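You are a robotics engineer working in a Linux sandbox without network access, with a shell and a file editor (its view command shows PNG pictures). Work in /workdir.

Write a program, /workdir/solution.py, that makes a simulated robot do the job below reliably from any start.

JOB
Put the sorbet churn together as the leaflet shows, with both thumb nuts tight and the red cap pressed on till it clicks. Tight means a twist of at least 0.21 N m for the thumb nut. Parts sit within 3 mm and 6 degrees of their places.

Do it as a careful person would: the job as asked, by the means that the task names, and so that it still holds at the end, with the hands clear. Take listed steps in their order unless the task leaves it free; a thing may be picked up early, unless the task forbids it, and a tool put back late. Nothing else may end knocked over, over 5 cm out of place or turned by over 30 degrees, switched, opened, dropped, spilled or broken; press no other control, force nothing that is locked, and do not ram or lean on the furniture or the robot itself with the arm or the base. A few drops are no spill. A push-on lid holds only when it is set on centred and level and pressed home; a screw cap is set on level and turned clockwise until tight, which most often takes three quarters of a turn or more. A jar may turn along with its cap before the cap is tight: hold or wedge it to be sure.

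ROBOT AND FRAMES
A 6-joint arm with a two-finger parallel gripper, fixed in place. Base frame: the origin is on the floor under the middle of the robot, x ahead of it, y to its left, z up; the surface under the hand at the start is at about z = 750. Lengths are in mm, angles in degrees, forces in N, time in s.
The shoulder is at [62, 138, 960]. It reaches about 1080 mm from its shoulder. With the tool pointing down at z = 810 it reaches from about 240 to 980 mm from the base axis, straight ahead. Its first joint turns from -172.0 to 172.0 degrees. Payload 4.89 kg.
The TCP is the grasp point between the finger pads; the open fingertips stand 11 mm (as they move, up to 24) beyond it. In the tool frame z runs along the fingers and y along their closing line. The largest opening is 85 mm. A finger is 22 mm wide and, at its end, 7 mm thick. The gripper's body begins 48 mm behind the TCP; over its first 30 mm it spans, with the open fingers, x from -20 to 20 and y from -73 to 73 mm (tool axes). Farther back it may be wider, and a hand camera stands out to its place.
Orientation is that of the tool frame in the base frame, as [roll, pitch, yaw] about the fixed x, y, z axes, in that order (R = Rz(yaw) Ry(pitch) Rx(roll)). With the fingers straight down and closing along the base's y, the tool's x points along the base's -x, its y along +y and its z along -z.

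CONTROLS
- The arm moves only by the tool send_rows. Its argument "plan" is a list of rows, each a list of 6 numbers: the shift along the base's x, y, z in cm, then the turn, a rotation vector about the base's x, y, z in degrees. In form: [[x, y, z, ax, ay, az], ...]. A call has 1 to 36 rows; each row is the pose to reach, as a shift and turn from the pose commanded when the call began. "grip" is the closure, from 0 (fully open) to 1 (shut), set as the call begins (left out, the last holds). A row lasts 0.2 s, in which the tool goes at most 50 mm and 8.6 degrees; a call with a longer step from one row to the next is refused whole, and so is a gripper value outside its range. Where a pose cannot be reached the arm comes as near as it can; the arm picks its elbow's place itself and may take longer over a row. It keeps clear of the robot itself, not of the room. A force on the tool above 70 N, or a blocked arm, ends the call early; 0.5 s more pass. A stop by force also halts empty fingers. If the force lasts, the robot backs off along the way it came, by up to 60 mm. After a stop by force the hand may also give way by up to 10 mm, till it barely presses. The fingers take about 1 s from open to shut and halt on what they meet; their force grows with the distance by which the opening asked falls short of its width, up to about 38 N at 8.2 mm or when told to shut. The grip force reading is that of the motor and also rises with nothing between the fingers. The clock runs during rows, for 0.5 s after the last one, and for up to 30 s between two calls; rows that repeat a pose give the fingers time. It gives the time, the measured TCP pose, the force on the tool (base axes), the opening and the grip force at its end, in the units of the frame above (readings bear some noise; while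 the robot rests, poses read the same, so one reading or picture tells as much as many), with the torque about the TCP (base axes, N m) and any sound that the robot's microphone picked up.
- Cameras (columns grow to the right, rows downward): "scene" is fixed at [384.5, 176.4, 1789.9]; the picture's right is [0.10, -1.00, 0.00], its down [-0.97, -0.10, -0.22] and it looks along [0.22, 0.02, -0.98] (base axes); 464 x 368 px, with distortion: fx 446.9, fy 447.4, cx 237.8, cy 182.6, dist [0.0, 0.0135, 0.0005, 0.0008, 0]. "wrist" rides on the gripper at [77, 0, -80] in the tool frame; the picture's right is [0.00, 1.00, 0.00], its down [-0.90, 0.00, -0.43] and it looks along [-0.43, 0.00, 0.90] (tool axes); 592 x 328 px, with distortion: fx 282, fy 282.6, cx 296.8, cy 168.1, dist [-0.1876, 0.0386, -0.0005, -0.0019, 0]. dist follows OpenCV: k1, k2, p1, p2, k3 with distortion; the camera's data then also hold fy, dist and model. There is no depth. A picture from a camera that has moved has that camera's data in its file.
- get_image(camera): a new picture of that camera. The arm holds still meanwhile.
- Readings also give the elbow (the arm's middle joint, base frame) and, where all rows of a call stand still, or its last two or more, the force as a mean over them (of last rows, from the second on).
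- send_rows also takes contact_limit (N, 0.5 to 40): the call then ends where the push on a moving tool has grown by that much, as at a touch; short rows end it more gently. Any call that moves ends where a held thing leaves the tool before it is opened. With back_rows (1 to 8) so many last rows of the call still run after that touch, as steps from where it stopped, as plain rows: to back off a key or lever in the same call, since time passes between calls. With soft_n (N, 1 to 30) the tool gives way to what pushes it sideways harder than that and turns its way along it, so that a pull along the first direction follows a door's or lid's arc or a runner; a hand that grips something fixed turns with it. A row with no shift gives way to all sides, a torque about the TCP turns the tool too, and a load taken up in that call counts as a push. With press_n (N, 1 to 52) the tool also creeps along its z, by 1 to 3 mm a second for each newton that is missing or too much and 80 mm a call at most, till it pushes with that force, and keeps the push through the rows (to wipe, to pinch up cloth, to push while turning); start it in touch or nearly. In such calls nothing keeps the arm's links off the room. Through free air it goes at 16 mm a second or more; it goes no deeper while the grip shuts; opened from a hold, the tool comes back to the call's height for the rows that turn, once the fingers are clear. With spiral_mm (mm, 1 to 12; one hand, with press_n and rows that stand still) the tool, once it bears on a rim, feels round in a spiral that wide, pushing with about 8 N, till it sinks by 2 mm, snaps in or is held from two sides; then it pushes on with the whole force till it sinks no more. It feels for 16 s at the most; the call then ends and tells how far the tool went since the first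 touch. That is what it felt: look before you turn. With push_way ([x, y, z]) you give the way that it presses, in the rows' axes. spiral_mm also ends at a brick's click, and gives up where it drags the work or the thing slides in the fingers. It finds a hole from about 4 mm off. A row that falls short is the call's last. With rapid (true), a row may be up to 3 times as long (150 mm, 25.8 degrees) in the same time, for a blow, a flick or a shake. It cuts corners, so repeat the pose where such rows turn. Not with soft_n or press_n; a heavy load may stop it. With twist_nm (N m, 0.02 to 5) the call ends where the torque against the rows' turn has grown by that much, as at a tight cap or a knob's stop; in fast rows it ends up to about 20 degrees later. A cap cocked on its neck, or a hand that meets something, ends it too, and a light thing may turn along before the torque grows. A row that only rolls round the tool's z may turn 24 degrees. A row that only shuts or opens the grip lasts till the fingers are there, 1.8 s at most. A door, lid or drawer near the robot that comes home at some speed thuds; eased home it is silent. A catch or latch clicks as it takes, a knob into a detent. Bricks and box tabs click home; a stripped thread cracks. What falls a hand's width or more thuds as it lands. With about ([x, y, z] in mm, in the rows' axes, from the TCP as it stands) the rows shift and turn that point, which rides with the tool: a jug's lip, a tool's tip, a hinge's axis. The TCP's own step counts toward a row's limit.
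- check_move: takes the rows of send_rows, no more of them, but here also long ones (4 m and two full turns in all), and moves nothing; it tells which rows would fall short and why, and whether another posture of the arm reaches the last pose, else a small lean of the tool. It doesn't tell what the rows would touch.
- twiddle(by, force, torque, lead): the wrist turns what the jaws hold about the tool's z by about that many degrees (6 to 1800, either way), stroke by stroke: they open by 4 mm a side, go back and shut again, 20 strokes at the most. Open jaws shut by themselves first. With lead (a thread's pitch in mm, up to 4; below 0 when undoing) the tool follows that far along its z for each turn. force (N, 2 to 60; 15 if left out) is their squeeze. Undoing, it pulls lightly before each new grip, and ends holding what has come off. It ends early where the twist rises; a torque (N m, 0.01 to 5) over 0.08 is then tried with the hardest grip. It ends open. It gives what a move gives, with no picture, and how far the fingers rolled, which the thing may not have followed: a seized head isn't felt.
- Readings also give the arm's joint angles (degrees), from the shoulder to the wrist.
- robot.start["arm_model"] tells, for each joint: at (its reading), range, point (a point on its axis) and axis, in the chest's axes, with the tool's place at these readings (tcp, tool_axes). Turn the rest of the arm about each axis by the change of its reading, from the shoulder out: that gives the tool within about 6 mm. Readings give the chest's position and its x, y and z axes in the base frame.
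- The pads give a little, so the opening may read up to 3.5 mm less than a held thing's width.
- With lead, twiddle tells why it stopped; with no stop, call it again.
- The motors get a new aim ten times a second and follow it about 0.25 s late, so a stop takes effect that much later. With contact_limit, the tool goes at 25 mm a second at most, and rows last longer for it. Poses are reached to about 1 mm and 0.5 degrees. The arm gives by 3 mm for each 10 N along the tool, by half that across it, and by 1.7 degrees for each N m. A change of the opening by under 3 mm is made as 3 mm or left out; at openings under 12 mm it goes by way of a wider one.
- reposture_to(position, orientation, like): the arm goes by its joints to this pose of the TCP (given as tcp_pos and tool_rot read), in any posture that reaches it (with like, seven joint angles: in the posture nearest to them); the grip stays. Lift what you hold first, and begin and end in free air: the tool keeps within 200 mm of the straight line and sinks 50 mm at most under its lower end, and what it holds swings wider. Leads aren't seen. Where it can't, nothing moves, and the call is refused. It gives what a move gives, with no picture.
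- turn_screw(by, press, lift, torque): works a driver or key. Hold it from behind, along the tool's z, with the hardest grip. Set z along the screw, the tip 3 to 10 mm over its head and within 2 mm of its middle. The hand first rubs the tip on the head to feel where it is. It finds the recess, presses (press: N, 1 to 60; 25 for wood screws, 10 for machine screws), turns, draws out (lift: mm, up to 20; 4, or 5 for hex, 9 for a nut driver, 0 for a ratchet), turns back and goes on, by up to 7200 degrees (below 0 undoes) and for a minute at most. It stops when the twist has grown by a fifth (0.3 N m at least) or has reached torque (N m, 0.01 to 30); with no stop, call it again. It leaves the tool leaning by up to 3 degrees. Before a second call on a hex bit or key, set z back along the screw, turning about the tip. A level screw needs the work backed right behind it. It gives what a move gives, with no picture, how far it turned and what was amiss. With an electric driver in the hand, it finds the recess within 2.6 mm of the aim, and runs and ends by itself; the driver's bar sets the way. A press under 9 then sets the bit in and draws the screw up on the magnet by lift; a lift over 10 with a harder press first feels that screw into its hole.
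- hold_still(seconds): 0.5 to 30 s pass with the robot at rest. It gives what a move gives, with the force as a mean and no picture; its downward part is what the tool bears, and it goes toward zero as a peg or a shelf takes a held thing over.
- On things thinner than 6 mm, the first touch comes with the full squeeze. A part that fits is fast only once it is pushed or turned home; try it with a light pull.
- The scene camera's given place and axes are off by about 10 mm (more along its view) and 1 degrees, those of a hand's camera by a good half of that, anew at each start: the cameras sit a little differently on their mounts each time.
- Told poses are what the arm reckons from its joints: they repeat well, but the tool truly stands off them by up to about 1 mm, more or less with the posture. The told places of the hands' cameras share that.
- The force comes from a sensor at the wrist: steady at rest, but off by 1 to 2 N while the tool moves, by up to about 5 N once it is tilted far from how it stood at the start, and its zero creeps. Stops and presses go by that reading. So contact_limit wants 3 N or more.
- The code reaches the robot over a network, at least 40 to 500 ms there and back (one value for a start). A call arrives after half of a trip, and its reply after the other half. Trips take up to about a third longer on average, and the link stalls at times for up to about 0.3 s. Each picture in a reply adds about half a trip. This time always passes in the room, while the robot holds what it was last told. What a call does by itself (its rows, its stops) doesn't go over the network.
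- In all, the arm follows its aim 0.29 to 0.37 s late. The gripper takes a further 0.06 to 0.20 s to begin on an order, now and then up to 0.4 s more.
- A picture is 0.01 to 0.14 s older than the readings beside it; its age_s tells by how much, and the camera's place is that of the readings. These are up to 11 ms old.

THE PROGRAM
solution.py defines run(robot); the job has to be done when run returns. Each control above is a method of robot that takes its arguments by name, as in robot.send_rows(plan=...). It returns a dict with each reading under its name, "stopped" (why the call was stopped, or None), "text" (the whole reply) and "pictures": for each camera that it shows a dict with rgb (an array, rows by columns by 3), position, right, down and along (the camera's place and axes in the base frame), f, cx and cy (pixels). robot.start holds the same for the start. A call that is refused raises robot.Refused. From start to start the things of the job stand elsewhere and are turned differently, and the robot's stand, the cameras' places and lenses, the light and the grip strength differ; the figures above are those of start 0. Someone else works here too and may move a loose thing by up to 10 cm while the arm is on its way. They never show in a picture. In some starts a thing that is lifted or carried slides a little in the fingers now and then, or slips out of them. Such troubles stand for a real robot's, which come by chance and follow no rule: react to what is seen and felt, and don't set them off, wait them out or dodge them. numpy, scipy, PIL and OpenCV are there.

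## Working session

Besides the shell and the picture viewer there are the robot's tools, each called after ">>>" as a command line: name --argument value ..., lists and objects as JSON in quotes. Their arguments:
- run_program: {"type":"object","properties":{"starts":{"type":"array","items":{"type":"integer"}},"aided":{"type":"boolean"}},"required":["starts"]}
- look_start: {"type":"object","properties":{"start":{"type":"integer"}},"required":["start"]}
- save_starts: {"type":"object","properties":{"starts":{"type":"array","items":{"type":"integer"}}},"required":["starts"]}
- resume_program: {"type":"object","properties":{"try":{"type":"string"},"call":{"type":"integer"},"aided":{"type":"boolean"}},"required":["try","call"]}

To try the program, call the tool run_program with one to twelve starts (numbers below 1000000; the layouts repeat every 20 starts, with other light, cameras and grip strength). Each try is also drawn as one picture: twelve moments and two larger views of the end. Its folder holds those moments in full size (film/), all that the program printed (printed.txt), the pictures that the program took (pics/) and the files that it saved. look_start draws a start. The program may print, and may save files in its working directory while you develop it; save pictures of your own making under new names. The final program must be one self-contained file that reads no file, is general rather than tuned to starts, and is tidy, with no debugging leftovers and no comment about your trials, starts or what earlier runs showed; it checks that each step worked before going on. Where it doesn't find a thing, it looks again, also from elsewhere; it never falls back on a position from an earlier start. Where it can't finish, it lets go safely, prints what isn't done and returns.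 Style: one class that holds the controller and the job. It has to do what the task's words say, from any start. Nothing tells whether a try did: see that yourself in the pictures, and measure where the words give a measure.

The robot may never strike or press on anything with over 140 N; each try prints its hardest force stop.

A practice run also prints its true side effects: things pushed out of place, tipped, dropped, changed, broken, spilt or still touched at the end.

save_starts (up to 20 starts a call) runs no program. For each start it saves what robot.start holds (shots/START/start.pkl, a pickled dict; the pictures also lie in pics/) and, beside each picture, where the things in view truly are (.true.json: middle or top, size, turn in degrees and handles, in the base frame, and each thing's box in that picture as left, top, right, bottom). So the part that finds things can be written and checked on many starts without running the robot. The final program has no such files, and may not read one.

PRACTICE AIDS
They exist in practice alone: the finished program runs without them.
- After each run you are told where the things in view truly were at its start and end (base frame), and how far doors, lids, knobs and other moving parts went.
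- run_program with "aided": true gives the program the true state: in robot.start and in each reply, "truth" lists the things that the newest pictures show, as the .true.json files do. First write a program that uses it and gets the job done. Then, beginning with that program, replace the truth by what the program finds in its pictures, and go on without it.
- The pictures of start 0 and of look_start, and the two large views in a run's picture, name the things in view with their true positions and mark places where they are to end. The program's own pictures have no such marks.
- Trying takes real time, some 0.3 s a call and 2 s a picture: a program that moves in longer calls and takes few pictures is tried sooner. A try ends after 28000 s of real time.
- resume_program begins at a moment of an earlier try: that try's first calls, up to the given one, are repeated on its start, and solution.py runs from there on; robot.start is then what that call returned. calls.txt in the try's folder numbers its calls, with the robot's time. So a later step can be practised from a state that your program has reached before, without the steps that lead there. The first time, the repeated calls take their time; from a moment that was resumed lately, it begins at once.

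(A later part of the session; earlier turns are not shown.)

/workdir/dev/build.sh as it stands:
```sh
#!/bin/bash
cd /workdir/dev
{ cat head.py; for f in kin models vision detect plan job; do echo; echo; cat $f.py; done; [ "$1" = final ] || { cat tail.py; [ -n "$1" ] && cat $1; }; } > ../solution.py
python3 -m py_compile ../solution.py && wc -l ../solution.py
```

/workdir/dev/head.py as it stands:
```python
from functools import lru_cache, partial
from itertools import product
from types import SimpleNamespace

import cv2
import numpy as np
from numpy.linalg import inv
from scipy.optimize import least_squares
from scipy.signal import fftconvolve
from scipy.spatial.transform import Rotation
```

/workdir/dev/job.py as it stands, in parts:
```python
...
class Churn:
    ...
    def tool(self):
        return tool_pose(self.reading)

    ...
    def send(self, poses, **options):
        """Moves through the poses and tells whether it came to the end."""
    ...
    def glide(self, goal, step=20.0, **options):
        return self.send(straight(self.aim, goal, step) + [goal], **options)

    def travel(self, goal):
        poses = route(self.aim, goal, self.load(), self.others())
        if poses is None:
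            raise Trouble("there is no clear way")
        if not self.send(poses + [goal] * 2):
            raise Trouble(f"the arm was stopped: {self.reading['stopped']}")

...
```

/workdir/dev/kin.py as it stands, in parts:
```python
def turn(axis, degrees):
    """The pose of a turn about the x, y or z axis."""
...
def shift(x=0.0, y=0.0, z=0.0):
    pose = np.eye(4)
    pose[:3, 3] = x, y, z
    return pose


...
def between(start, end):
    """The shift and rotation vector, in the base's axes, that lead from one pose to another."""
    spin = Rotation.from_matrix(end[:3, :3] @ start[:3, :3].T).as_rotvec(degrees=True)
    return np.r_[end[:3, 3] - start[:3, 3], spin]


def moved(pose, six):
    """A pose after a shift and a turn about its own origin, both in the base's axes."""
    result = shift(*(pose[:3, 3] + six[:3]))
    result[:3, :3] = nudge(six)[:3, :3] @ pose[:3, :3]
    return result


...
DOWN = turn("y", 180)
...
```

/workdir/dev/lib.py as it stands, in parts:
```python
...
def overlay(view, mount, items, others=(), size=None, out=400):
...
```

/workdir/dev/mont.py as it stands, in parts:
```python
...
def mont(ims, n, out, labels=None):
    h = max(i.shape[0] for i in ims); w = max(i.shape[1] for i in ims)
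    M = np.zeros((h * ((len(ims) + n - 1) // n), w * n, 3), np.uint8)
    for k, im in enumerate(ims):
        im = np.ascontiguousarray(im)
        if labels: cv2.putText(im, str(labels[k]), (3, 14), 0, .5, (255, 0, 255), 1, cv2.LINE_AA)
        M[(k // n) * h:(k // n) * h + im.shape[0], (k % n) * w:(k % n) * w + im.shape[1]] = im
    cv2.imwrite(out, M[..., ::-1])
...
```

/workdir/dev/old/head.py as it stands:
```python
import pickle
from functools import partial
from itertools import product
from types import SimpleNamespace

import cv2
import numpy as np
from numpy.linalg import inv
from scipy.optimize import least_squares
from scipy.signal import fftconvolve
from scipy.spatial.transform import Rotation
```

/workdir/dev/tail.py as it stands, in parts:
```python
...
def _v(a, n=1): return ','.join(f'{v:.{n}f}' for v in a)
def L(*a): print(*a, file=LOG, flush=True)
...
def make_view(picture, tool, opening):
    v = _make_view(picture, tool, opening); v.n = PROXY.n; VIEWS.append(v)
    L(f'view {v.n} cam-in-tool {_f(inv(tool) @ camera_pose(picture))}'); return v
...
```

```bash
cd /workdir/runs/008_start16; grep -n '==' log.txt | tr '\n' ' '; echo; sed -n '/== calibrate/,/== fit_part dasher/p' log.txt | cut -c1-230
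```

```text
1:== survey 55:== calibrate 71:== fit_part canister pail 72:== pick canister 98:== insert 115:== fit_part dasher canister 116:== pick dasher 147:== insert 164:== fit_part lid dasher 165:== pick lid 196:== insert 209:== fit_part bridge pail 210:== pick bridge 240:== insert 259:== fit_part nut pail 260:== pick nut 290:== insert 293:== screw 305:== fit_part nut pail 306:== pick nut 334:== insert 337:== screw 
== calibrate
#17 t61.7 18r[-51.7,74.8,-145.0,-0.0,-0.0,-118.7]  p=648.2,14.7,899.6 r=-179.8,0.2,61.3 F=0.3,-0.1,0.1 T=0.00,0.01,0.00 w=85.2 mean force: [0.37, 0.08, -0.24] | joints allow a turn about the tool's z of: [60.0, -280.0]
view 18 cam-in-tool 77.3 -0.4 -79.7 -25.4 0.0 89.9
#19 t66.5 18r[0.0,0.0,0.0,0.0,0.0,120.0]  p=648.2,14.8,899.7 r=179.9,-0.1,-178.6 F=0.4,-0.1,0.1 T=0.02,0.05,-0.01 w=85.2 mean force: [0.37, -0.28, -0.07] | joints allow a turn about the tool's z of: [180.0, -160.0]
view 20 cam-in-tool 76.9 0.6 -79.7 -25.5 0.0 90.0
#21 t71.0 16r[0.0,0.0,0.0,0.0,0.0,100.0]  p=648.4,14.7,900.0 r=179.8,0.0,-78.5 F=0.0,-0.2,-0.4 T=0.02,0.01,-0.02 w=85.2 mean force: [0.32, -0.13, -0.15] | joints allow a turn about the tool's z of: [280.0, -60.0]
view 22 cam-in-tool 76.0 -0.2 -79.8 -25.4 0.0 90.0
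#23 t73.2 5r[0.0,0.0,-80.0,0.0,0.0,0.0]  p=648.5,15.1,819.9 r=179.7,0.0,-78.6 F=0.4,-0.1,-0.2 T=0.01,0.06,-0.02 w=85.2 mean force: [0.75, -0.15, -0.41] | joints allow a turn about the tool's z of: [280.0, -60.0]
view 24 cam-in-tool 76.2 -0.2 -79.3 -25.4 -0.1 89.9
#25 t77.6 16r[0.0,0.0,0.0,-0.0,-0.0,-100.0]  p=648.3,15.2,819.9 r=179.9,-0.1,-178.6 F=0.3,-0.3,-0.3 T=0.03,0.05,0.00 w=85.2 mean force: [0.31, -0.08, -0.18] | joints allow a turn about the tool's z of: [180.0, -160.0]
view 26 cam-in-tool 76.9 0.5 -79.4 -25.5 0.0 90.0
#27 t82.4 18r[0.0,0.0,0.0,-0.0,-0.0,-120.0]  p=648.1,15.1,819.7 r=-179.9,-0.1,61.4 F=0.5,-0.2,-0.1 T=0.03,0.09,-0.01 w=85.2 mean force: [0.38, -0.19, -0.06] | joints allow a turn about the tool's z of: [60.0, -280.0]
view 28 cam-in-tool 77.4 -0.3 -79.2 -25.5 0.1 89.9
fit37 large gear v[24, 26, 28] 648.6 15.0 750.0 0.0 0.0 11.0 d=0.2,0.2,0.0,0.0,0.0,-0.1 s=0.57
fit38 mount 73.0 3.4 -70.0 -25.3 0.1 90.3 s=0.73
fit39 mount 73.0 3.4 -70.0 -25.3 0.1 90.3 s=0.73
== fit_part canister pail
== pick canister
#29 t85.8 2r[0.0,0.0,0.0,0.0,0.0,0.0] {'grip': 0.0} p=648.1,15.1,819.7 r=-179.9,-0.1,61.5 F=0.2,-0.3,0.0 T=0.04,0.06,0.00 w=85.2 mean force: [0.29, -0.16, -0.09] | joints allow a turn about the tool's z of: [60.0, -280.0]
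#30 t87.2 2r[0.0,0.0,0.0,0.0,0.0,0.0]  p=648.1,15.2,819.7 r=-179.9,-0.1,61.5 F=0.2,-0.3,0.0 T=0.03,0.05,-0.02 w=85.2 mean force: [0.26, -0.2, -0.08] | joints allow a turn about the tool's z of: [60.0, -280.0]
#31 t91.9 19r[229.3,392.3,141.4,14.0,-5.6,13.6]  p=877.8,407.4,961.5 r=-180.0,-15.0,75.2 F=0.4,-0.6,0.1 T=0.06,0.08,-0.01 w=85.2 mean force: [0.04, 0.32, 0.39] | joints allow a turn about the tool's z of: [50.0, -290.0]
view 32 cam-in-tool 77.0 -0.4 -79.3 -25.5 -0.0 90.0
fit40 canister v[32] 886.0 437.8 750.0 0.0 0.0 0.0 d=-0.0,-0.5,0.0,0.0,0.0,0.0 s=0.92
#33 t93.9 4r[4.0,14.5,-58.0,0.0,0.0,0.0]  p=881.8,421.5,903.3 r=-180.0,-15.0,75.1 F=-0.4,-0.5,0.6 T=0.03,-0.02,-0.02 w=85.2 mean force: [0.12, -0.02, 0.06] | joints allow a turn about the tool's z of: [50.0, -290.0]
view 34 cam-in-tool 77.2 -0.2 -79.0 -25.5 -0.0 89.9
fit41 canister v[32, 34] 886.0 437.8 750.0 0.0 0.0 0.0 d=0.0,-0.0,0.0,0.0,0.0,0.0 s=0.74
#35 t95.6 2r[0.0,0.0,0.0,0.0,0.0,0.0] {'grip': 0.0} p=881.8,421.5,903.3 r=-180.0,-15.0,75.1 F=-0.2,0.0,0.7 T=-0.04,0.01,-0.02 w=85.2 mean force: [-0.19, -0.29, 0.45] | joints allow a turn about the tool's z of: [50.0, -290.0]
#36 t96.9 2r[0.0,0.0,0.0,0.0,0.0,0.0]  p=881.8,421.5,903.3 r=-180.0,-15.0,75.1 F=-0.1,-0.3,0.3 T=0.03,0.01,-0.02 w=85.2 mean force: [-0.2, -0.27, 0.41] | joints allow a turn about the tool's z of: [50.0, -290.0]
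#37 t98.4 3r[1.0,3.7,-14.5,0.0,0.0,0.0]  p=882.7,425.4,888.4 r=-180.0,-15.0,75.1 F=0.1,-0.1,0.1 T=-0.01,0.03,-0.02 w=85.2 joints allow a turn about the tool's z of: [50.0, -290.0]
#38 t102.6 17r[3.0,11.3,-43.5,0.0,0.0,0.0] {'contact_limit': 6} p=885.6,436.9,845.4 r=-180.0,-15.0,75.2 F=0.2,0.0,0.0 T=-0.02,0.04,-0.01 w=85.2 joints allow a turn about the tool's z of: [50.0, -290.0]
#39 t104.1 2r[0.0,0.0,0.0,0.0,0.0,0.0] {'grip': 0.18} p=885.5,436.8,845.6 r=-180.0,-15.0,75.2 F=-0.8,0.0,0.4 T=0.00,0.00,-0.02 w=79.9 mean force: [-0.54, -0.16, 0.35] | joints allow a turn about the tool's z of: [50.0, -290.0]
#40 t105.3 2r[0.0,0.0,0.0,0.0,0.0,0.0]  p=885.5,436.8,845.6 r=-180.0,-15.0,75.2 F=-0.7,-0.2,0.4 T=0.02,0.00,-0.02 w=79.9 mean force: [-0.65, -0.05, 0.52] | joints allow a turn about the tool's z of: [50.0, -290.0]
#41 t107.4 6r[0.0,0.0,25.0,0.0,0.0,0.0]  p=885.5,436.9,870.5 r=180.0,-15.0,75.1 F=-0.4,-0.1,-2.0 T=0.01,-0.03,-0.05 w=79.9 joints allow a turn about the tool's z of: [50.0, -290.0]
view 42 cam-in-tool 77.3 -0.2 -79.3 -25.5 -0.0 89.9
fit42 canister v[42] 885.9 438.0 773.7 0.0 -0.1 -0.1 d=0.1,0.0,-1.2,0.0,-0.1,0.0 s=0.78
#43 t112.7 20r[-115.2,-147.0,151.3,-0.1,0.0,122.6]  p=771.1,289.3,1021.7 r=180.0,-15.1,-162.4 F=0.7,0.0,-2.1 T=0.02,0.09,-0.03 w=79.9 joints allow a turn about the tool's z of: [180.0, -170.0]
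#44 t114.0 2r[0.0,0.0,0.0,0.0,0.0,0.0]  p=771.0,289.4,1021.7 r=180.0,-15.1,-162.4 F=0.8,0.1,-2.2 T=0.01,0.11,-0.03 w=79.9 mean force: [0.77, -0.03, -2.28] | joints allow a turn about the tool's z of: [180.0, -170.0]
view 45 cam-in-tool 76.8 0.9 -79.6 -25.5 -0.1 90.0
fit43 whole v[45] 719.8 273.2 750.0 0.0 0.0 92.4 d=0.0,0.1,0.0,0.0,0.0,-0.1 s=0.58
fit44 canister v[45] 766.3 288.0 924.5 2.3 -0.5 122.4 d=-3.4,-1.1,-0.4,-0.8,2.0,0.0 s=0.48
fit45 pail v[45] 719.8 273.1 749.7 0.0 0.0 92.4 d=-0.0,-0.1,-0.3,0.0,0.0,-0.0 s=0.59
#46 t116.8 7r[-49.6,-16.4,-9.8,0.8,-2.0,-0.1]  p=720.9,273.2,1011.9 r=180.0,-13.0,-162.5 F=0.6,0.2,-2.2 T=-0.01,0.08,-0.03 w=79.9 joints allow a turn about the tool's z of: [180.0, -170.0]
view 47 cam-in-tool 76.9 0.6 -79.2 -25.5 -0.0 89.9
== insert
#48 t121.9 20r[0.0,0.0,-23.9,0.0,0.0,0.0] {'contact_limit': 4} p=720.8,273.3,987.6 r=180.0,-13.0,-162.5 F=0.8,0.0,-2.0 T=-0.01,0.08,-0.03 w=79.9 joints allow a turn about the tool's z of: [180.0, -170.0]
#49 t126.8 20r[0.0,0.0,-23.9,0.0,0.0,0.0] {'contact_limit': 4} p=721.0,273.2,963.7 r=180.0,-13.0,-162.5 F=1.0,0.1,-1.8 T=0.00,0.12,-0.01 w=79.9 joints allow a turn about the tool's z of: [180.0, -170.0]
#50 t131.7 20r[0.0,0.0,-23.9,0.0,0.0,0.0] {'contact_limit': 4} p=720.9,273.1,940.0 r=180.0,-13.0,-162.5 F=0.9,0.2,-2.2 T=-0.02,0.10,0.00 w=79.9 joints allow a turn about the tool's z of: [180.0, -170.0]
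#51 t136.6 20r[0.0,0.0,-23.9,0.0,0.0,0.0] {'contact_limit': 4} p=720.8,273.1,916.4 r=180.0,-13.0,-162.5 F=0.8,-0.2,-2.3 T=0.02,0.10,-0.02 w=79.9 joints allow a turn about the tool's z of: [180.0, -170.0]
#52 t141.4 20r[0.0,0.0,-23.9,0.0,0.0,0.0] {'contact_limit': 4} p=720.8,273.4,892.3 r=180.0,-13.0,-162.5 F=0.5,0.0,-2.5 T=0.00,0.07,-0.03 w=79.9 joints allow a turn about the tool's z of: [180.0, -170.0]
#53 t146.3 20r[0.0,0.0,-23.9,0.0,0.0,0.0] {'contact_limit': 4} p=721.1,273.3,868.4 r=180.0,-13.0,-162.5 F=0.7,-0.4,-2.2 T=0.06,0.10,-0.03 w=79.9 joints allow a turn about the tool's z of: [180.0, -170.0]
#54 t148.6 9r[0.0,0.0,-9.6,0.0,0.0,0.0] {'contact_limit': 4} p=720.3,273.1,862.8 r=180.0,-13.0,-162.5 F=0.9,0.1,-2.2 T=-0.01,0.13,-0.01 w=79.9 joints allow a turn about the tool's z of: [180.0, -170.0] | stopped in row 8: the forc
>> canister height -2.2 [0.9, 0.1, -2.2]
#55 t150.1 2r[0.0,0.0,0.0,0.0,0.0,0.0] {'grip': 0.0} p=720.3,273.1,863.0 r=180.0,-13.0,-162.5 F=0.8,0.1,0.1 T=0.00,0.12,-0.01 w=85.2 mean force: [0.79, 0.19, -0.36] | joints allow a turn about the tool's z of: [180.0, -170.0]
#56 t151.4 2r[0.0,0.0,0.0,0.0,0.0,0.0]  p=720.4,273.1,863.0 r=180.0,-13.0,-162.5 F=0.8,0.4,0.5 T=-0.05,0.10,0.00 w=85.2 mean force: [0.78, 0.19, 0.13] | joints allow a turn about the tool's z of: [180.0, -170.0]
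#57 t154.0 9r[9.7,3.0,43.8,0.0,0.0,0.0]  p=730.4,276.4,906.1 r=180.0,-13.0,-162.5 F=0.8,0.0,-0.3 T=0.00,0.13,-0.05 w=85.2 joints allow a turn about the tool's z of: [180.0, -170.0]
#58 t155.3 2r[0.0,0.0,0.0,0.0,0.0,0.0] {'grip': 0.0} p=730.4,276.3,906.1 r=180.0,-13.0,-162.5 F=0.9,0.2,-0.1 T=-0.03,0.13,-0.05 w=85.2 mean force: [0.78, 0.13, -0.3] | joints allow a turn about the tool's z of: [180.0, -170.0]
#59 t156.6 2r[0.0,0.0,0.0,0.0,0.0,0.0]  p=730.4,276.3,906.1 r=180.0,-13.0,-162.5 F=0.7,0.0,0.0 T=0.00,0.10,-0.05 w=85.2 mean force: [0.82, 0.12, -0.33] | joints allow a turn about the tool's z of: [180.0, -170.0]
view 60 cam-in-tool 76.9 0.5 -79.3 -25.5 0.0 89.9
fit46 canister v[60] 719.6 273.0 763.0 0.0 0.0 122.3 d=0.6,0.2,-2.6,0.0,0.0,0.0 s=0.93
>> The canister is fitted.
== fit_part dasher canister
```

View /workdir/runs/008_start16/film.png

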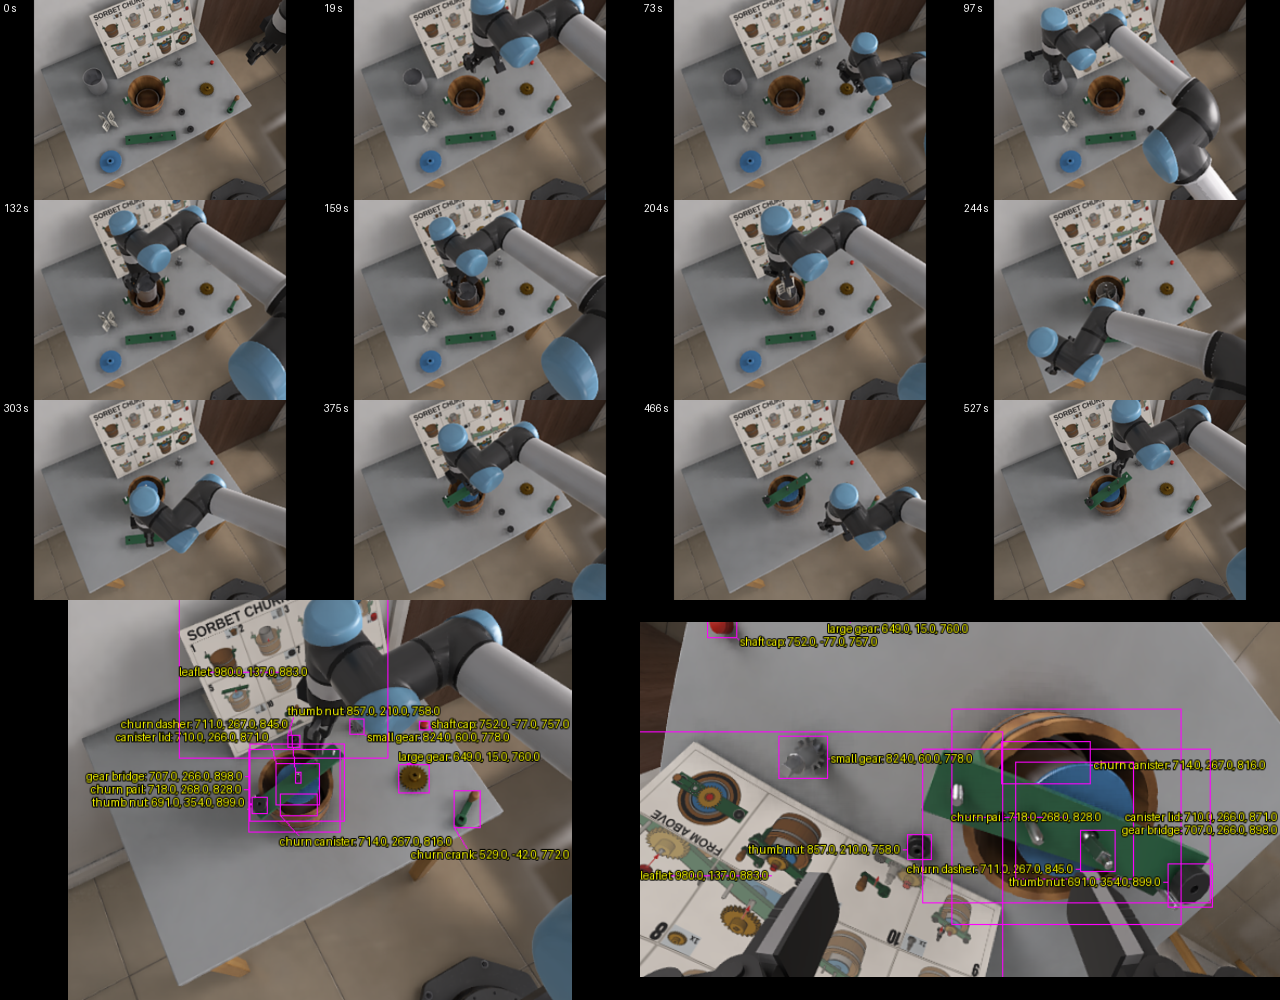

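```bash
cd /workdir/dev; cat > lg <<'E'
#!/bin/bash
# lg run from to : compact log
f=$(ls -d /workdir/runs/$1*/log.txt | tail -1)
sed -n "/$2/,/$3/p" $f | grep -v '^view' | sed -E 's/ ?mean force: \[[^]]*\]( \|)?//; s/ ?joints allow a turn about the tool.s z of: \[[^]]*\]( \|)?//; s/-0\.0([],])/0\1/g; s/([[,])0\.0([],])/\10\2/g; s/([[,])0\.0([],])/\10\2/g; s/ t[0-9.]+ / /; s/\{.contact_limit.: ([0-9.]+)\}/cl\1/; s/,0,0,0\]/]/; s/stopped in row ([0-9]+): the force on the tool (has )?/STOP\1 /' | grep -v -E '^#[0-9]+ 2r\[0,0,0\]  p' | cut -c1-${4:-200}
E
chmod +x lg; ./lg 008_start16 '== fit_part dasher' '== fit_part nut' 170 | grep -v -E '20r\[0,0,-2.\..\] cl4.*[0-9] *$'; ./lg 008_start16 '== screw' 'nut is fitted' 600 | head -5
```

```text
== fit_part dasher canister
== pick dasher
#61 2r[0,0,0] {'grip': 0.41} p=730.4,276.3,906.1 r=180.0,-13.0,-162.5 F=0.9,0,-0.5 T=0.00,0.15,-0.06 w=50.4
#63 9r[-29.2,183.2,91.5,4.7,-12.1,7.2]  p=701.1,459.5,998.2 r=179.9,0,-155.2 F=0.3,-0.9,0.1 T=0.11,0.03,-0.02 w=50.4
fit47 dasher v[64] 700.9 459.5 750.0 0.0 0.0 39.5 d=0.2,0.1,0,0,0,-0.2 s=0.76
#65 4r[0.2,0.1,-60.0,0,0,-0.2]  p=701.6,460.1,938.1 r=179.9,0,-155.2 F=0.3,0,0.5 T=0.00,0.05,-0.01 w=50.4
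fit48 dasher v[64, 66] 701.1 459.6 750.0 0.0 0.0 39.4 d=0.2,0.1,0,0,0,-0.1 s=0.75
#67 2r[0,0,0] {'grip': 0.72} p=701.6,460.2,938.3 r=179.9,0,-155.2 F=0.3,-0.5,0.2 T=0.08,0.05,-0.01 w=24.5
#69 3r[0.2,0.1,-15.0,0,0,-0.1]  p=701.8,460.0,922.7 r=179.9,0,-155.2 F=0.2,-0.3,0.0 T=0.04,0.04,-0.04 w=24.5
#70 2r[-0.5,-0.3,0.3,-0.1,0,-0.3]  p=701.3,459.0,922.7 r=179.9,0,-155.7 F=0.3,-0.1,0.4 T=0.01,0.05,-0.03 w=24.5
#71 2r[-0.1,0.4,0.3,-0.1,0,0.1]  p=701.8,460.0,923.8 r=179.9,0,-155.7 F=0.0,-0.4,0.3 T=0.05,0.01,-0.03 w=24.5
#72 2r[-0.5,-0.3,-0.5,-0.1,0,0.1]  p=700.7,459.6,923.0 r=179.9,0,-155.7 F=0.0,-0.6,-0.2 T=0.08,0.01,-0.02 w=24.5
#73 16r[0.1,-0.2,-45.0] cl6 p=700.9,459.7,878.0 r=179.9,0,-155.7 F=0.3,-0.5,0.2 T=0.06,0.06,-0.01 w=24.5
#74 2r[0,0,0] {'grip': 1.0} p=700.9,459.6,878.1 r=-179.8,0.3,-155.4 F=0.9,-0.5,-0.1 T=0.05,0.11,-0.03 w=10.1
#76 6r[0,0,25.0]  p=700.6,459.8,903.1 r=-179.8,0.2,-155.4 F=0.6,-0.5,-1.6 T=0.06,0.09,-0.02 w=10.1
fit49 dasher v[77] 701.0 460.0 774.1 0.0 -0.0 39.3 d=0.1,0.5,-0.9,0,0,-0.2 s=0.81
#78 14r[73.1,-197.7,150.6,0,-0.2,-36.6]  p=774.0,261.6,1053.9 r=-179.9,0.3,167.9 F=0.3,0.1,-1.3 T=-0.02,0.07,-0.03 w=10.1
fit50 whole v[79] 719.7 273.1 749.7 0.0 0.0 92.7 d=-0.1,0,0,0,0,0.3 s=0.67
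fit51 dasher v[79] 775.0 261.5 924.6 0.1 -0.3 2.5 d=0.3,-0.1,-0.3,0,-0.1,-0.1 s=0.73
fit52 canister v[79] 719.8 273.0 763.0 0.0 0.0 122.6 d=0.3,0,0,0,0,0.0 s=0.94
#80 7r[-53.7,11.6,-9.7,0,0.1,0.3]  p=720.2,273.0,1043.8 r=-179.9,0.4,168.4 F=0.3,-0.6,-1.6 T=0.10,0.07,-0.03 w=10.1
#81 2r[-0.5,0.1,0.2,0,0.3,-0.2]  p=719.4,273.4,1044.3 r=179.9,-0.1,167.9 F=0.3,-0.1,-1.5 T=0.00,0.05,-0.02 w=10.1
#82 2r[0,-0.1,-0.2,-0.2,0,0.1]  p=719.4,273.5,1043.9 r=-179.4,0.2,167.9 F=0.2,-0.4,-1.2 T=0.07,0.04,-0.01 w=10.1
#83 2r[0,-0.2,0.1,0.3,0.1,0.1]  p=719.5,273.5,1044.4 r=-179.9,0,168.2 F=0.1,-0.5,-1.2 T=0.07,0.04,-0.01 w=10.1
== insert
#91 8r[0,0,-8.3] cl4 p=720.0,272.7,896.4 r=-179.9,0,168.2 F=0.3,-0.1,1.0 T=0.03,0.02,-0.01 w=10.1 STOP7 changed by as much as was asked; the commanded pose now lies on th
>> dasher height -2.7 [0.3, -0.1, 1.0]
#92 2r[0,0,0] {'grip': 0.72} p=720.0,272.7,896.4 r=-179.9,0,168.2 F=0.4,-0.5,0.4 T=0.07,0.07,-0.01 w=24.0
#94 9r[0,0.1,45.0]  p=719.9,272.7,941.3 r=-179.9,0,168.2 F=0.0,-0.1,0.1 T=0.01,0.01,-0.04 w=24.0
#95 2r[0,0,0] {'grip': 0.0} p=720.0,272.7,941.2 r=-179.9,0,168.2 F=0.2,-0.4,0.4 T=0.05,0.04,-0.02 w=85.2
fit53 dasher v[97] 719.9 272.5 766.5 0.0 0.0 2.7 d=-0.4,-0.2,-0.6,0,0,-0.1 s=0.57
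>> The dasher is fitted.
== fit_part lid dasher
== pick lid
#98 2r[0,0,0] {'grip': 0.22} p=720.0,272.7,941.2 r=-179.9,0,168.2 F=0.4,-0.4,0.2 T=0.05,0.07,-0.03 w=66.5
#100 13r[-162.6,245.6,-35.4,0.1,0,41.8]  p=557.0,518.8,905.4 r=-179.9,-0.3,-149.9 F=0.3,-0.1,0.3 T=0.00,0.07,0.00 w=66.5
fit54 lid v[101] 557.8 518.2 750.0 0.0 0.0 0.0 d=0.4,-0.1,0,0,0,0.0 s=0.84
#102 4r[0.4,-0.1,-60.0]  p=557.3,519.2,845.7 r=-179.9,-0.3,-149.8 F=0.3,-0.3,0.5 T=0.04,0.07,0.00 w=66.5
fit55 lid v[101, 103] 557.7 518.4 750.0 0.0 0.0 0.0 d=0,0.2,0,0,0,0.0 s=0.73
#104 2r[0,0,0] {'grip': 0.53} p=557.3,519.2,845.8 r=-179.9,-0.2,-149.8 F=0.3,-0.2,0.1 T=0.03,0.08,0.00 w=40.3
#106 3r[0,0.2,-15.0]  p=557.3,519.0,831.2 r=-179.9,-0.2,-149.8 F=0.2,0,0.2 T=-0.02,0.05,0.00 w=40.3
#107 2r[0.3,-0.4,-0.1,0.1,-0.1,-0.1]  p=558.1,518.5,830.8 r=179.8,0.2,-149.8 F=0.0,0,-0.1 T=-0.03,0.03,-0.01 w=40.3
#108 2r[-0.2,-0.1,0.2,-0.2,0.1,-0.1]  p=558.0,518.7,830.9 r=-179.9,-0.2,-150.4 F=0.1,0.1,-0.3 T=-0.04,0.05,0.00 w=40.3
#109 2r[-0.2,-0.2,0.1,0.1,-0.1,0.3]  p=557.6,517.6,830.8 r=179.8,0.2,-149.8 F=0.4,-0.1,-0.1 T=0.01,0.09,-0.01 w=40.3
#110 16r[0.1,0.1,-45.0] cl6 p=557.2,517.6,786.4 r=179.8,0.2,-149.8 F=0.3,-0.6,0.0 T=0.07,0.08,-0.01 w=40.3
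#111 2r[0,0,0] {'grip': 0.81} p=557.2,517.6,786.5 r=179.8,0.2,-149.8 F=0.6,-0.4,0.1 T=0.02,0.10,-0.01 w=25.9
#113 6r[0,0,25.0]  p=557.9,518.2,810.8 r=179.8,0.2,-149.8 F=0.3,0.1,-0.5 T=-0.01,0.07,-0.02 w=25.9
fit56 lid v[114] 559.1 519.0 773.3 0.4 -0.5 0.0 d=0.5,0.2,-1.0,0.4,-0.5,-0.0 s=0.62
#115 16r[213.3,-228.1,162.2,-0.2,0.5,-12.1]  p=770.3,289.8,973.4 r=180.0,-0.5,-162.0 F=0.3,-0.2,-0.7 T=0.02,0.09,-0.01 w=25.9
fit57 whole v[116] 719.3 273.2 749.7 0.0 0.0 92.7 d=0.6,0.1,0,0,0,-0.0 s=0.62
fit58 lid v[116] 771.4 290.1 935.7 -0.0 -0.1 -12.2 d=0.1,0.1,-0.2,0,-0.1,0.0 s=0.64
fit59 dasher v[116] 719.5 272.3 766.5 0.0 0.0 3.1 d=0,-0.3,0,0,0,0.4 s=0.54
#117 7r[-52.6,-17.7,-9.8,0,0.1,0]  p=718.2,272.3,963.8 r=180.0,-0.5,-162.0 F=0.6,0.2,-0.7 T=-0.03,0.12,-0.01 w=25.9
#118 2r[0.2,-0.2,-0.2,0,0,-0.1]  p=718.3,272.4,963.8 r=180.0,-0.5,-162.0 F=0.6,0.1,-0.5 T=-0.02,0.13,0.00 w=25.9
#119 2r[0.1,-0.3,-0.2,0,0,-0.1]  p=718.3,272.4,963.6 r=180.0,-0.5,-162.5 F=0.5,0.4,-0.4 T=-0.05,0.11,0.00 w=25.9
#120 2r[0.1,-0.3,-0.1,0,0,0.2]  p=718.4,271.5,963.2 r=180.0,-0.5,-162.0 F=0.6,-0.4,-0.7 T=0.05,0.13,-0.02 w=25.9
== insert
>> lid height -5.1 [-0.3, 0.0, 2.9]
#125 2r[0,0,0] {'grip': 0.53} p=718.7,271.8,892.3 r=179.9,-0.4,-162.0 F=0.2,0.1,-0.2 T=-0.01,0.05,-0.02 w=40.1
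#127 9r[0.5,0,45.0]  p=719.1,271.5,937.5 r=179.9,-0.4,-162.0 F=0.1,-0.4,-0.9 T=0.05,0.05,-0.03 w=40.1
#128 2r[0,0,0] {'grip': 0.0} p=719.1,271.6,937.5 r=179.9,-0.4,-162.0 F=0.1,-0.2,-0.3 T=0.02,0.05,-0.03 w=84.7
fit60 lid v[130] 719.7 272.1 856.3 0.0 0.0 -12.2 d=0.0,-0.1,0.7,0,0,0.0 s=0.69
>> The lid is fitted.
== fit_part bridge pail
== pick bridge
#131 2r[0,0,0] {'grip': 0.11} p=719.1,271.6,937.5 r=179.9,-0.4,-162.0 F=0.0,-0.5,-0.4 T=0.07,0.04,-0.03 w=76.1
#133 12r[-153.2,64.8,-39.6,0.3,-0.6,50.3]  p=565.7,336.5,897.6 r=-179.8,0.1,-112.1 F=0.1,0,0.3 T=-0.01,0.06,-0.01 w=76.1
fit61 bridge v[134] 566.4 335.8 750.0 0.0 0.0 -111.9 d=0.1,-0.1,0,0,0,-0.1 s=0.83
#135 4r[0.1,-0.1,-60.0,0,0,-0.1]  p=566.1,336.2,837.8 r=-179.8,0,-112.1 F=0.1,0.1,0.2 T=-0.02,0.06,-0.02 w=76.1
fit62 bridge v[134, 136] 566.4 335.5 750.0 0.0 0.0 -111.9 d=0,-0.3,0,0,0,-0.0 s=0.81
#137 2r[0,0,0] {'grip': 0.41} p=566.1,336.2,837.9 r=-179.8,0,-112.1 F=0.3,-0.3,0.1 T=0.04,0.05,-0.02 w=49.9
#139 3r[0,-0.3,-15.0]  p=565.9,335.8,822.4 r=-179.8,0,-112.1 F=0.3,-0.5,-0.1 T=0.06,0.09,-0.01 w=49.9
#140 2r[0.3,-0.2,0.1,0.1,0.1,0.1]  p=565.9,335.9,822.5 r=-179.8,0,-112.1 F=0.3,-0.5,0.1 T=0.05,0.09,0.00 w=49.9
#141 2r[0.3,-0.3,0.1,0.1,0.1,0.1]  p=566.7,335.2,822.8 r=179.7,0.1,-111.6 F=0.3,-0.1,0.0 T=-0.01,0.07,-0.01 w=49.9
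#142 2r[-0.2,0.2,-0.2,-0.1,-0.2,-0.2]  p=566.5,335.2,822.8 r=180.0,0,-111.9 F=-0.2,0,0.0 T=-0.01,0.00,-0.01 w=49.9
#143 16r[-0.1,0,-45.0] cl6 p=565.8,335.8,777.5 r=180.0,0,-111.9 F=0.5,-0.3,0.0 T=0.04,0.13,-0.02 w=49.9
#144 2r[0,0,0] {'grip': 0.69} p=565.7,335.8,777.6 r=180.0,0.1,-111.9 F=0.1,-0.5,0.7 T=-0.06,0.11,-0.05 w=36.0
#146 6r[0,0,25.0]  p=566.0,335.7,802.4 r=180.0,0,-111.9 F=0.4,-0.1,-1.9 T=0.01,0.11,-0.04 w=36.0
fit63 bridge v[147] 566.2 335.9 773.8 0.5 0.3 -111.9 d=0.2,0.3,-1.0,0.2,-0.6,-0.0 s=0.66
#148 10r[106.7,-44.3,161.7,-0.1,0.4,24.6]  p=673.1,291.2,964.6 r=179.6,-0.2,-87.5 F=0.7,0,-1.6 T=-0.01,0.14,-0.01 w=36.0
fit64 whole v[149] 718.4 273.3 749.7 0.0 0.0 97.3 d=0.2,0.1,0,0,0,4.0 s=0.69
fit65 bridge v[149] 674.2 289.9 935.3 1.3 1.3 -87.9 d=1.2,-1.4,-0.7,1.3,-1.2,-0.4 s=0.41
fit66 pail v[149] 718.4 273.3 749.6 0.0 0.0 97.3 d=-0.1,0,-0.2,0,0,-0.0 s=0.72
#150 6r[44.2,-15.7,-9.5,-1.4,1.2,5.0]  p=717.1,276.0,955.2 r=178.5,-1.6,-82.3 F=0.0,0,-2.0 T=0.00,0.04,-0.02 w=36.0
#151 2r[0.5,-0.5,-0.3,0,0.2,0]  p=718.1,275.2,954.2 r=178.1,-1.3,-82.3 F=0.4,-0.1,-2.1 T=0.00,0.09,-0.02 w=36.0
#152 2r[-0.2,0,0.4,-0.1,-0.1,0]  p=717.9,275.3,954.8 r=178.5,-1.6,-82.3 F=0.5,0,-1.8 T=-0.02,0.11,-0.03 w=36.0
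== insert
#154 20r[0,0,-23.9] cl4 p=717.5,274.6,939.9 r=178.3,-1.6,-82.2 F=0.6,-0.4,0.6 T=0.12,0.08,-0.04 w=36.0 STOP16 changed by as much as was asked; the commanded pose now lies
>> bridge height 34.1 [0.6, -0.4, 0.6]
#155 5r[0,0,0] {'press_n': 8, 'spiral_mm': 3, 'push_way': [0, 0, -1]} p=711.0,272.4,920.2 r=178.2,-1.8,-81.4 F=0.6,0.1,1.1 T=0.07,0.04,0.00 w=36.0 the tool went since the
>> bridge spiral 14.4 [0.6, 0.1, 1.1]
#156 19r[0,0,-20.4] cl4 p=711.0,272.4,920.2 r=178.2,-1.8,-81.4 F=0.5,-0.1,0.5 T=0.00,0.04,-0.02 w=36.0 STOP4 changed by as much as was asked; the commanded pose now lies 
>> bridge height 14.4 [0.5, -0.1, 0.5]
#157 5r[0,0,0] {'press_n': 8, 'spiral_mm': 3, 'push_way': [0, 0, -1]} p=710.5,271.9,907.9 r=178.9,-3.4,-82.0 F=1.3,0.3,1.1 T=-0.06,-0.01,-0.10 w=36.0 the tool went since 
>> bridge spiral 2.2 [1.3, 0.3, 1.1]
#158 8r[0,0,-8.2] cl4 p=711.0,272.0,907.6 r=179.1,-3.5,-82.4 F=1.2,0.2,0.6 T=-0.04,-0.02,-0.10 w=36.0 STOP5 changed by as much as was asked; the commanded pose now lies o
>> bridge height 1.9 [1.2, 0.2, 0.6]
#159 2r[0,0,0] {'grip': 0.41} p=711.0,272.0,907.6 r=179.1,-3.5,-81.8 F=0.3,0.6,0.4 T=-0.10,0.07,-0.01 w=49.7
#161 9r[0.3,2.8,44.9]  p=710.0,274.6,952.6 r=179.2,-3.5,-81.9 F=0.5,-0.2,-0.3 T=0.01,0.10,-0.05 w=49.9
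#162 2r[0,0,0] {'grip': 0.0} p=710.2,274.6,952.6 r=179.1,-3.5,-81.8 F=0.3,-0.1,-0.4 T=0.01,0.08,-0.04 w=85.2
fit67 bridge v[164] 710.5 270.2 874.3 0.0 0.0 -82.6 d=-1.7,1.0,-4.1,0,0,0.2 s=0.71
>> The bridge is fitted.
== fit_part nut pail
== screw
#189 twiddle {'by': 720, 'force': 20, 'torque': 0.3, 'lead': 1.0} p=708.0,360.8,935.0 r=179.7,-0.4,-137.5 F=0.0,-0.2,0.1 T=0.02,0.03,-0.01 w=0.0 fingers rolled: 160.0 | strokes: 2 | stopped: the grip shut on nothing
#190 twiddle {'by': 720, 'force': 20, 'torque': 0.3, 'lead': 1.0} p=708.0,360.8,935.0 r=179.7,-0.4,-137.5 F=0.0,0,0.5 T=-0.01,0.04,-0.02 w=0.0 fingers rolled: 0.0 | strokes: 0 | stopped: the jaws are shut, and hold nothing
#191 twiddle {'by': 720, 'force': 20, 'torque': 0.3, 'lead': 1.0} p=708.0,360.8,935.0 r=179.7,-0.4,-137.5 F=0.0,0,0.2 T=-0.01,0.04,-0.02 w=0.0 fingers rolled: 0.0 | strokes: 0 | stopped: the jaws are shut, and hold nothing
#192 2r[0,0,0] {'grip': 0.52} p=708.0,360.8,935.0 r=179.7,-0.4,-137.5 F=0.3,-0.2,0.1 T=0.04,0.07,-0.02 w=41.5
```

```bash
cd /workdir/dev; cat > ov.py <<'E'
from lib import *
import re
def load(run):
    d=sorted(glob.glob(f'{D}/../runs/{run}*/log.pkl'))[-1][:-8]; G=pickle.load(open(d+'/log.pkl','rb')); G['dir']=d; return G
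def getview(G,n):
    f=f"{G['dir']}/pics/{n:03d}_wrist"; j=json.load(open(f+'.json')); j=j.get('camera',j)
    pic=dict(j); pic['rgb']=cv2.imread(f+'.png')[...,::-1].copy()
    v=make_view(pic,G['views'][n]['tool'],85); v.hand=G['views'][n]['hand']; v.n=n; return v
def show(G,k,full=False,out=420,size=None):
    F=G['fits'][k]; v=getview(G,F['views'][-1]); v.hand=F['hands'][0]
    items=[(p or n,q) for n,p,q in zip(F['names'],F['parts'],F['poses'])]
    return overlay(v,F['mount'],items,[o for o in F['others'] if not any(np.allclose(o[1],b) for b in F['before'])],size=size,out=out)
if __name__=='__main__':
    G=load(sys.argv[1]); ims=[]
    for a in sys.argv[2:]:
        if a[0]=='v': ims.append(getview(G,int(a[1:])).rgb[::-1,::-1].astype(np.uint8))
        else: ims.append(show(G,int(a),out=500))
    mont(ims,2 if len(ims) in (2,4) or sys.argv[2][0]=='v' else 3,f'{D}/../pics/a.png')
E
cat mont.py; cat ../runs/008_start16/pics/149_wrist.json | cut -c1-500; python3 ov.py 008_start16 64 65 44 57 46 53
```

```text
import sys, pickle, numpy as np, cv2
def mont(ims, n, out, labels=None):
    h = max(i.shape[0] for i in ims); w = max(i.shape[1] for i in ims)
    M = np.zeros((h * ((len(ims) + n - 1) // n), w * n, 3), np.uint8)
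    for k, im in enumerate(ims):
        im = np.ascontiguousarray(im)
        if labels: cv2.putText(im, str(labels[k]), (3, 14), 0, .5, (255, 0, 255), 1, cv2.LINE_AA)
        M[(k // n) * h:(k // n) * h + im.shape[0], (k % n) * w:(k % n) * w + im.shape[1]] = im
    cv2.imwrite(out, M[..., ::-1])
def up(im, s): return cv2.resize(im, None, fx=s, fy=s, interpolation=cv2.INTER_CUBIC)cat: ../runs/008_start16/pics/149_wrist.json: No such file or directory
Traceback (most recent call last):
  File "/workdir/dev/ov.py", line 17, in <module>
    else: ims.append(show(G,int(a),out=500))
                     ~~~~^^^^^^^^^^^^^^^^^^
  File "/workdir/dev/ov.py", line 10, in show
    F=G['fits'][k]; v=getview(G,F['views'][-1]); v.hand=F['hands'][0]
                      ~~~~~~~^^^^^^^^^^^^^^^^^^
  File "/workdir/dev/ov.py", line 6, in getview
    f=f"{G['dir']}/pics/{n:03d}_wrist"; j=json.load(open(f+'.json')); j=j.get('camera',j)
                                                    ~~~~^^^^^^^^^^^
FileNotFoundError: [Errno 2] No such file or directory: '/workdir/dev/../runs/008_start16/pics/149_wrist.json'
```

View /workdir/pics/a.png

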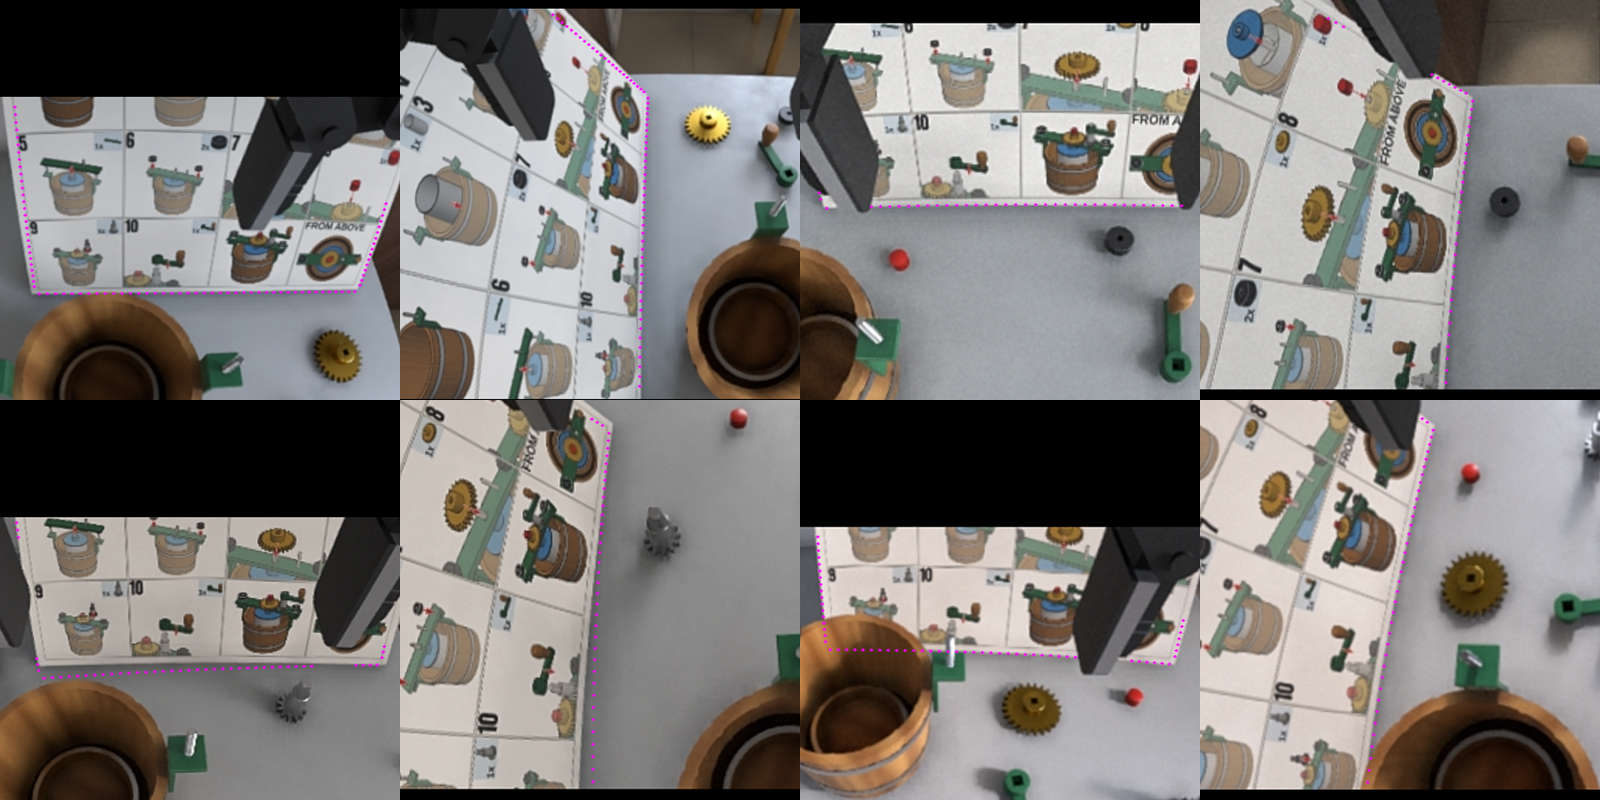

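```bash
cd /workdir/runs/008_start16; ls pics | tr '\n' ' ' | cut -c1-900; du -sh .; df -h /workdir | tail -1
```

```text
000_scene.json 000_scene.png 000_wrist.json 000_wrist.png 002_wrist.json 002_wrist.png 005_wrist.json 005_wrist.png 007_wrist.json 007_wrist.png 010_wrist.json 010_wrist.png 012_wrist.json 012_wrist.png 015_wrist.json 015_wrist.png 017_wrist.json 017_wrist.png 020_wrist.json 020_wrist.png 023_wrist.json 023_wrist.png 025_wrist.json 025_wrist.png 028_wrist.json 028_wrist.png 031_wrist.json 031_wrist.png 033_wrist.json 033_wrist.png 036_wrist.json 036_wrist.png 041_wrist.json 041_wrist.png 043_wrist.json 043_wrist.png 053_wrist.json 053_wrist.png 057_wrist.json 057_wrist.png 059_wrist.json 059_wrist.png 076_wrist.json 076_wrist.png 081_wrist.json 081_wrist.png 083_wrist.json 083_wrist.png 096_wrist.json 096_wrist.png 098_wrist.json 098_wrist.png 104_wrist.json 104_wrist.png 120_wrist.json 120_wrist.png 124_wrist.json 124_wrist.png 127_wrist.json 127_wrist.png 139_wrist.json 139_wrist.png 1
17M	.
/dev/vda        252G  1.5G   80G   2% /
```

```bash
cd /workdir/dev; python3 - <<'E'
s=open('ov.py').read()
s=s.replace('''f=f"{G['dir']}/pics/{n:03d}_wrist";''','''f=sorted(glob.glob(G['dir']+'/pics/*_wrist.png'),key=lambda x:int(os.path.basename(x).split('_')[0]))[1+sorted(G['views']).index(n)][:-4];''')
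open('ov.py','w').write(s)
E
python3 ov.py 008_start16 64 65 44 57 46 53
```

```text
(no output)
```

View /workdir/pics/a.png

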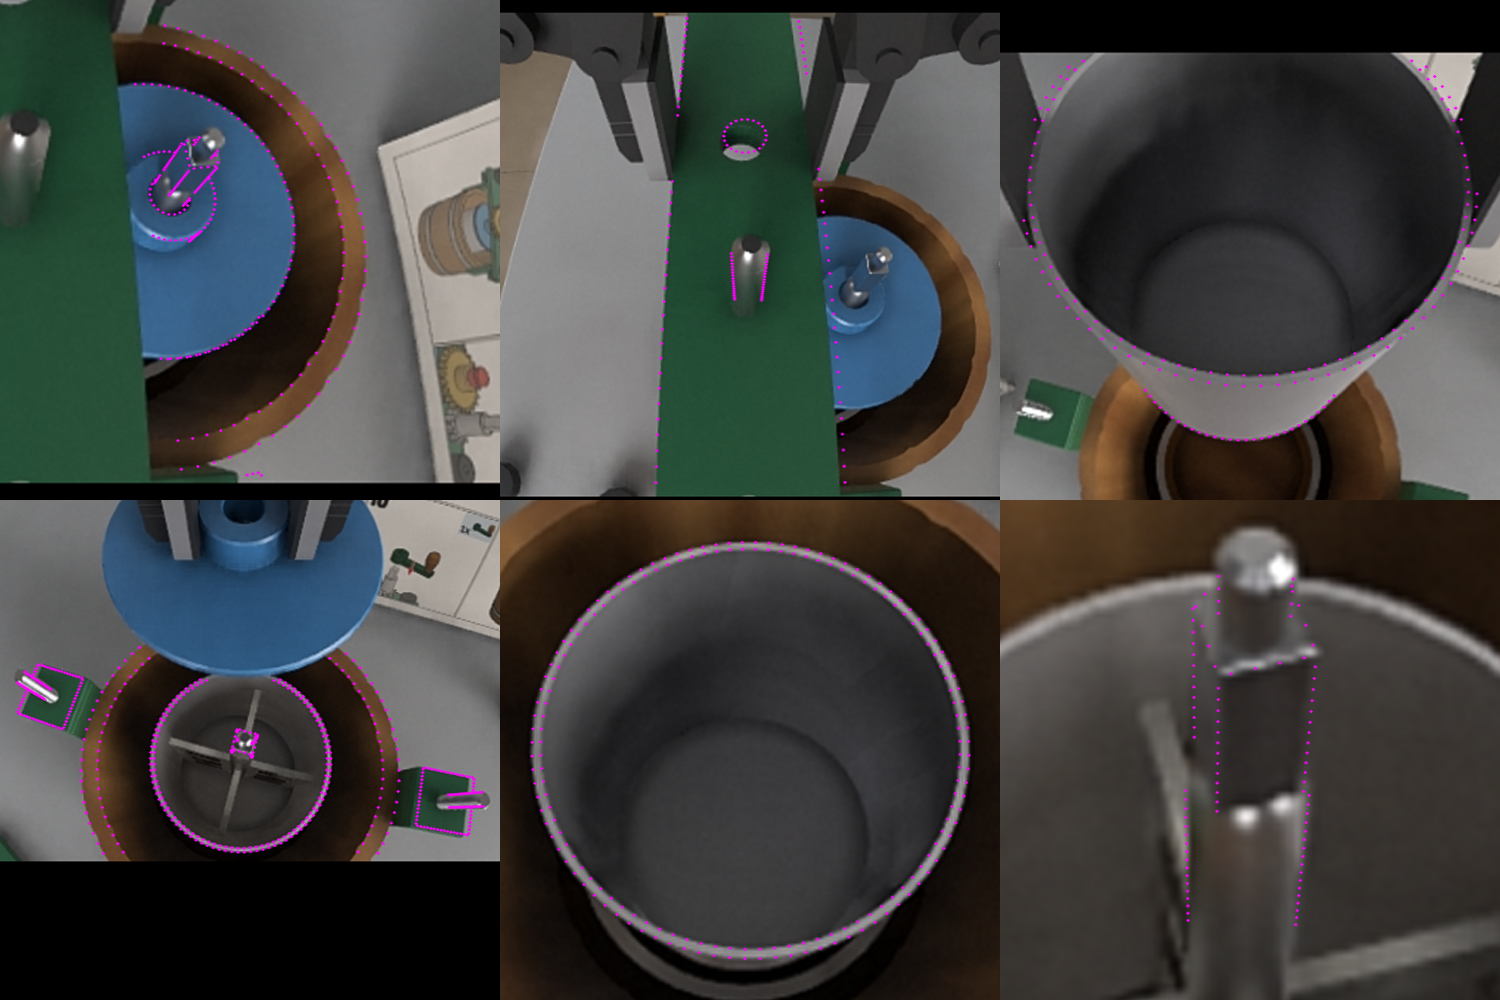

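```bash
cd /workdir/dev; grep -E '^#(154|155|157) ' ../runs/008_start16/log.txt | cut -c100-700
cat > x1.py <<'E'
def _exp(self):
    self.travel(shift(700, 250, 1000) @ turn('z', 20) @ DOWN); base = self.aim.copy()
    for ax, st in ((0, .2), (1, .2), (2, .2), (3, .1), (5, .1)):
        out = []
        for k in list(range(1, 13)) + list(range(11, -1, -1)):
            six = np.zeros(6); six[ax] = k * st
            self.send([moved(base, six)] * 2); out.append(between(base, self.tool))
        out = np.array(out); L('AX', ax, _v(out[:, ax]), '| other', _v(np.ptp(out, axis=0), 1))
    for k in range(6):
        self.glide(moved(base, np.array([0.2 * k, 0, -20 * (k % 2), 0, 0, 0])), 3); L('DS', k * .2, _v(between(base, self.tool)))
Churn.run = _exp
E
./build.sh x1.py
```

```text
2.2 F=0.6,-0.4,0.6 T=0.12,0.08,-0.04 w=36.0 joints allow a turn about the tool's z of: [260.0, -90.0] | stopped in row 16: the force on the tool changed by as much as was asked; the commanded pose now lies on the row's line, as far along as the tool got
1.0,272.4,920.2 r=178.2,-1.8,-81.4 F=0.6,0.1,1.1 T=0.07,0.04,0.00 w=36.0 mean force: [0.7, 0.39, 5.26] | joints allow a turn about the tool's z of: [260.0, -80.0] | the tool went since the first touch: [-6.4, -2.5, -19.7] | stopped in row 5: it sank and bears again, or is held from two sides; the commanded pose is now the measured one
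0.5,271.9,907.9 r=178.9,-3.4,-82.0 F=1.3,0.3,1.1 T=-0.06,-0.01,-0.10 w=36.0 mean force: [-0.1, 0.69, 4.71] | joints allow a turn about the tool's z of: [260.0, -90.0] | the tool went since the first touch: [-0.8, -0.3, -12.3] | stopped in row 5: it sank and bears again, or is held from two sides; the commanded pose is now the measured one
1115 ../solution.py
```

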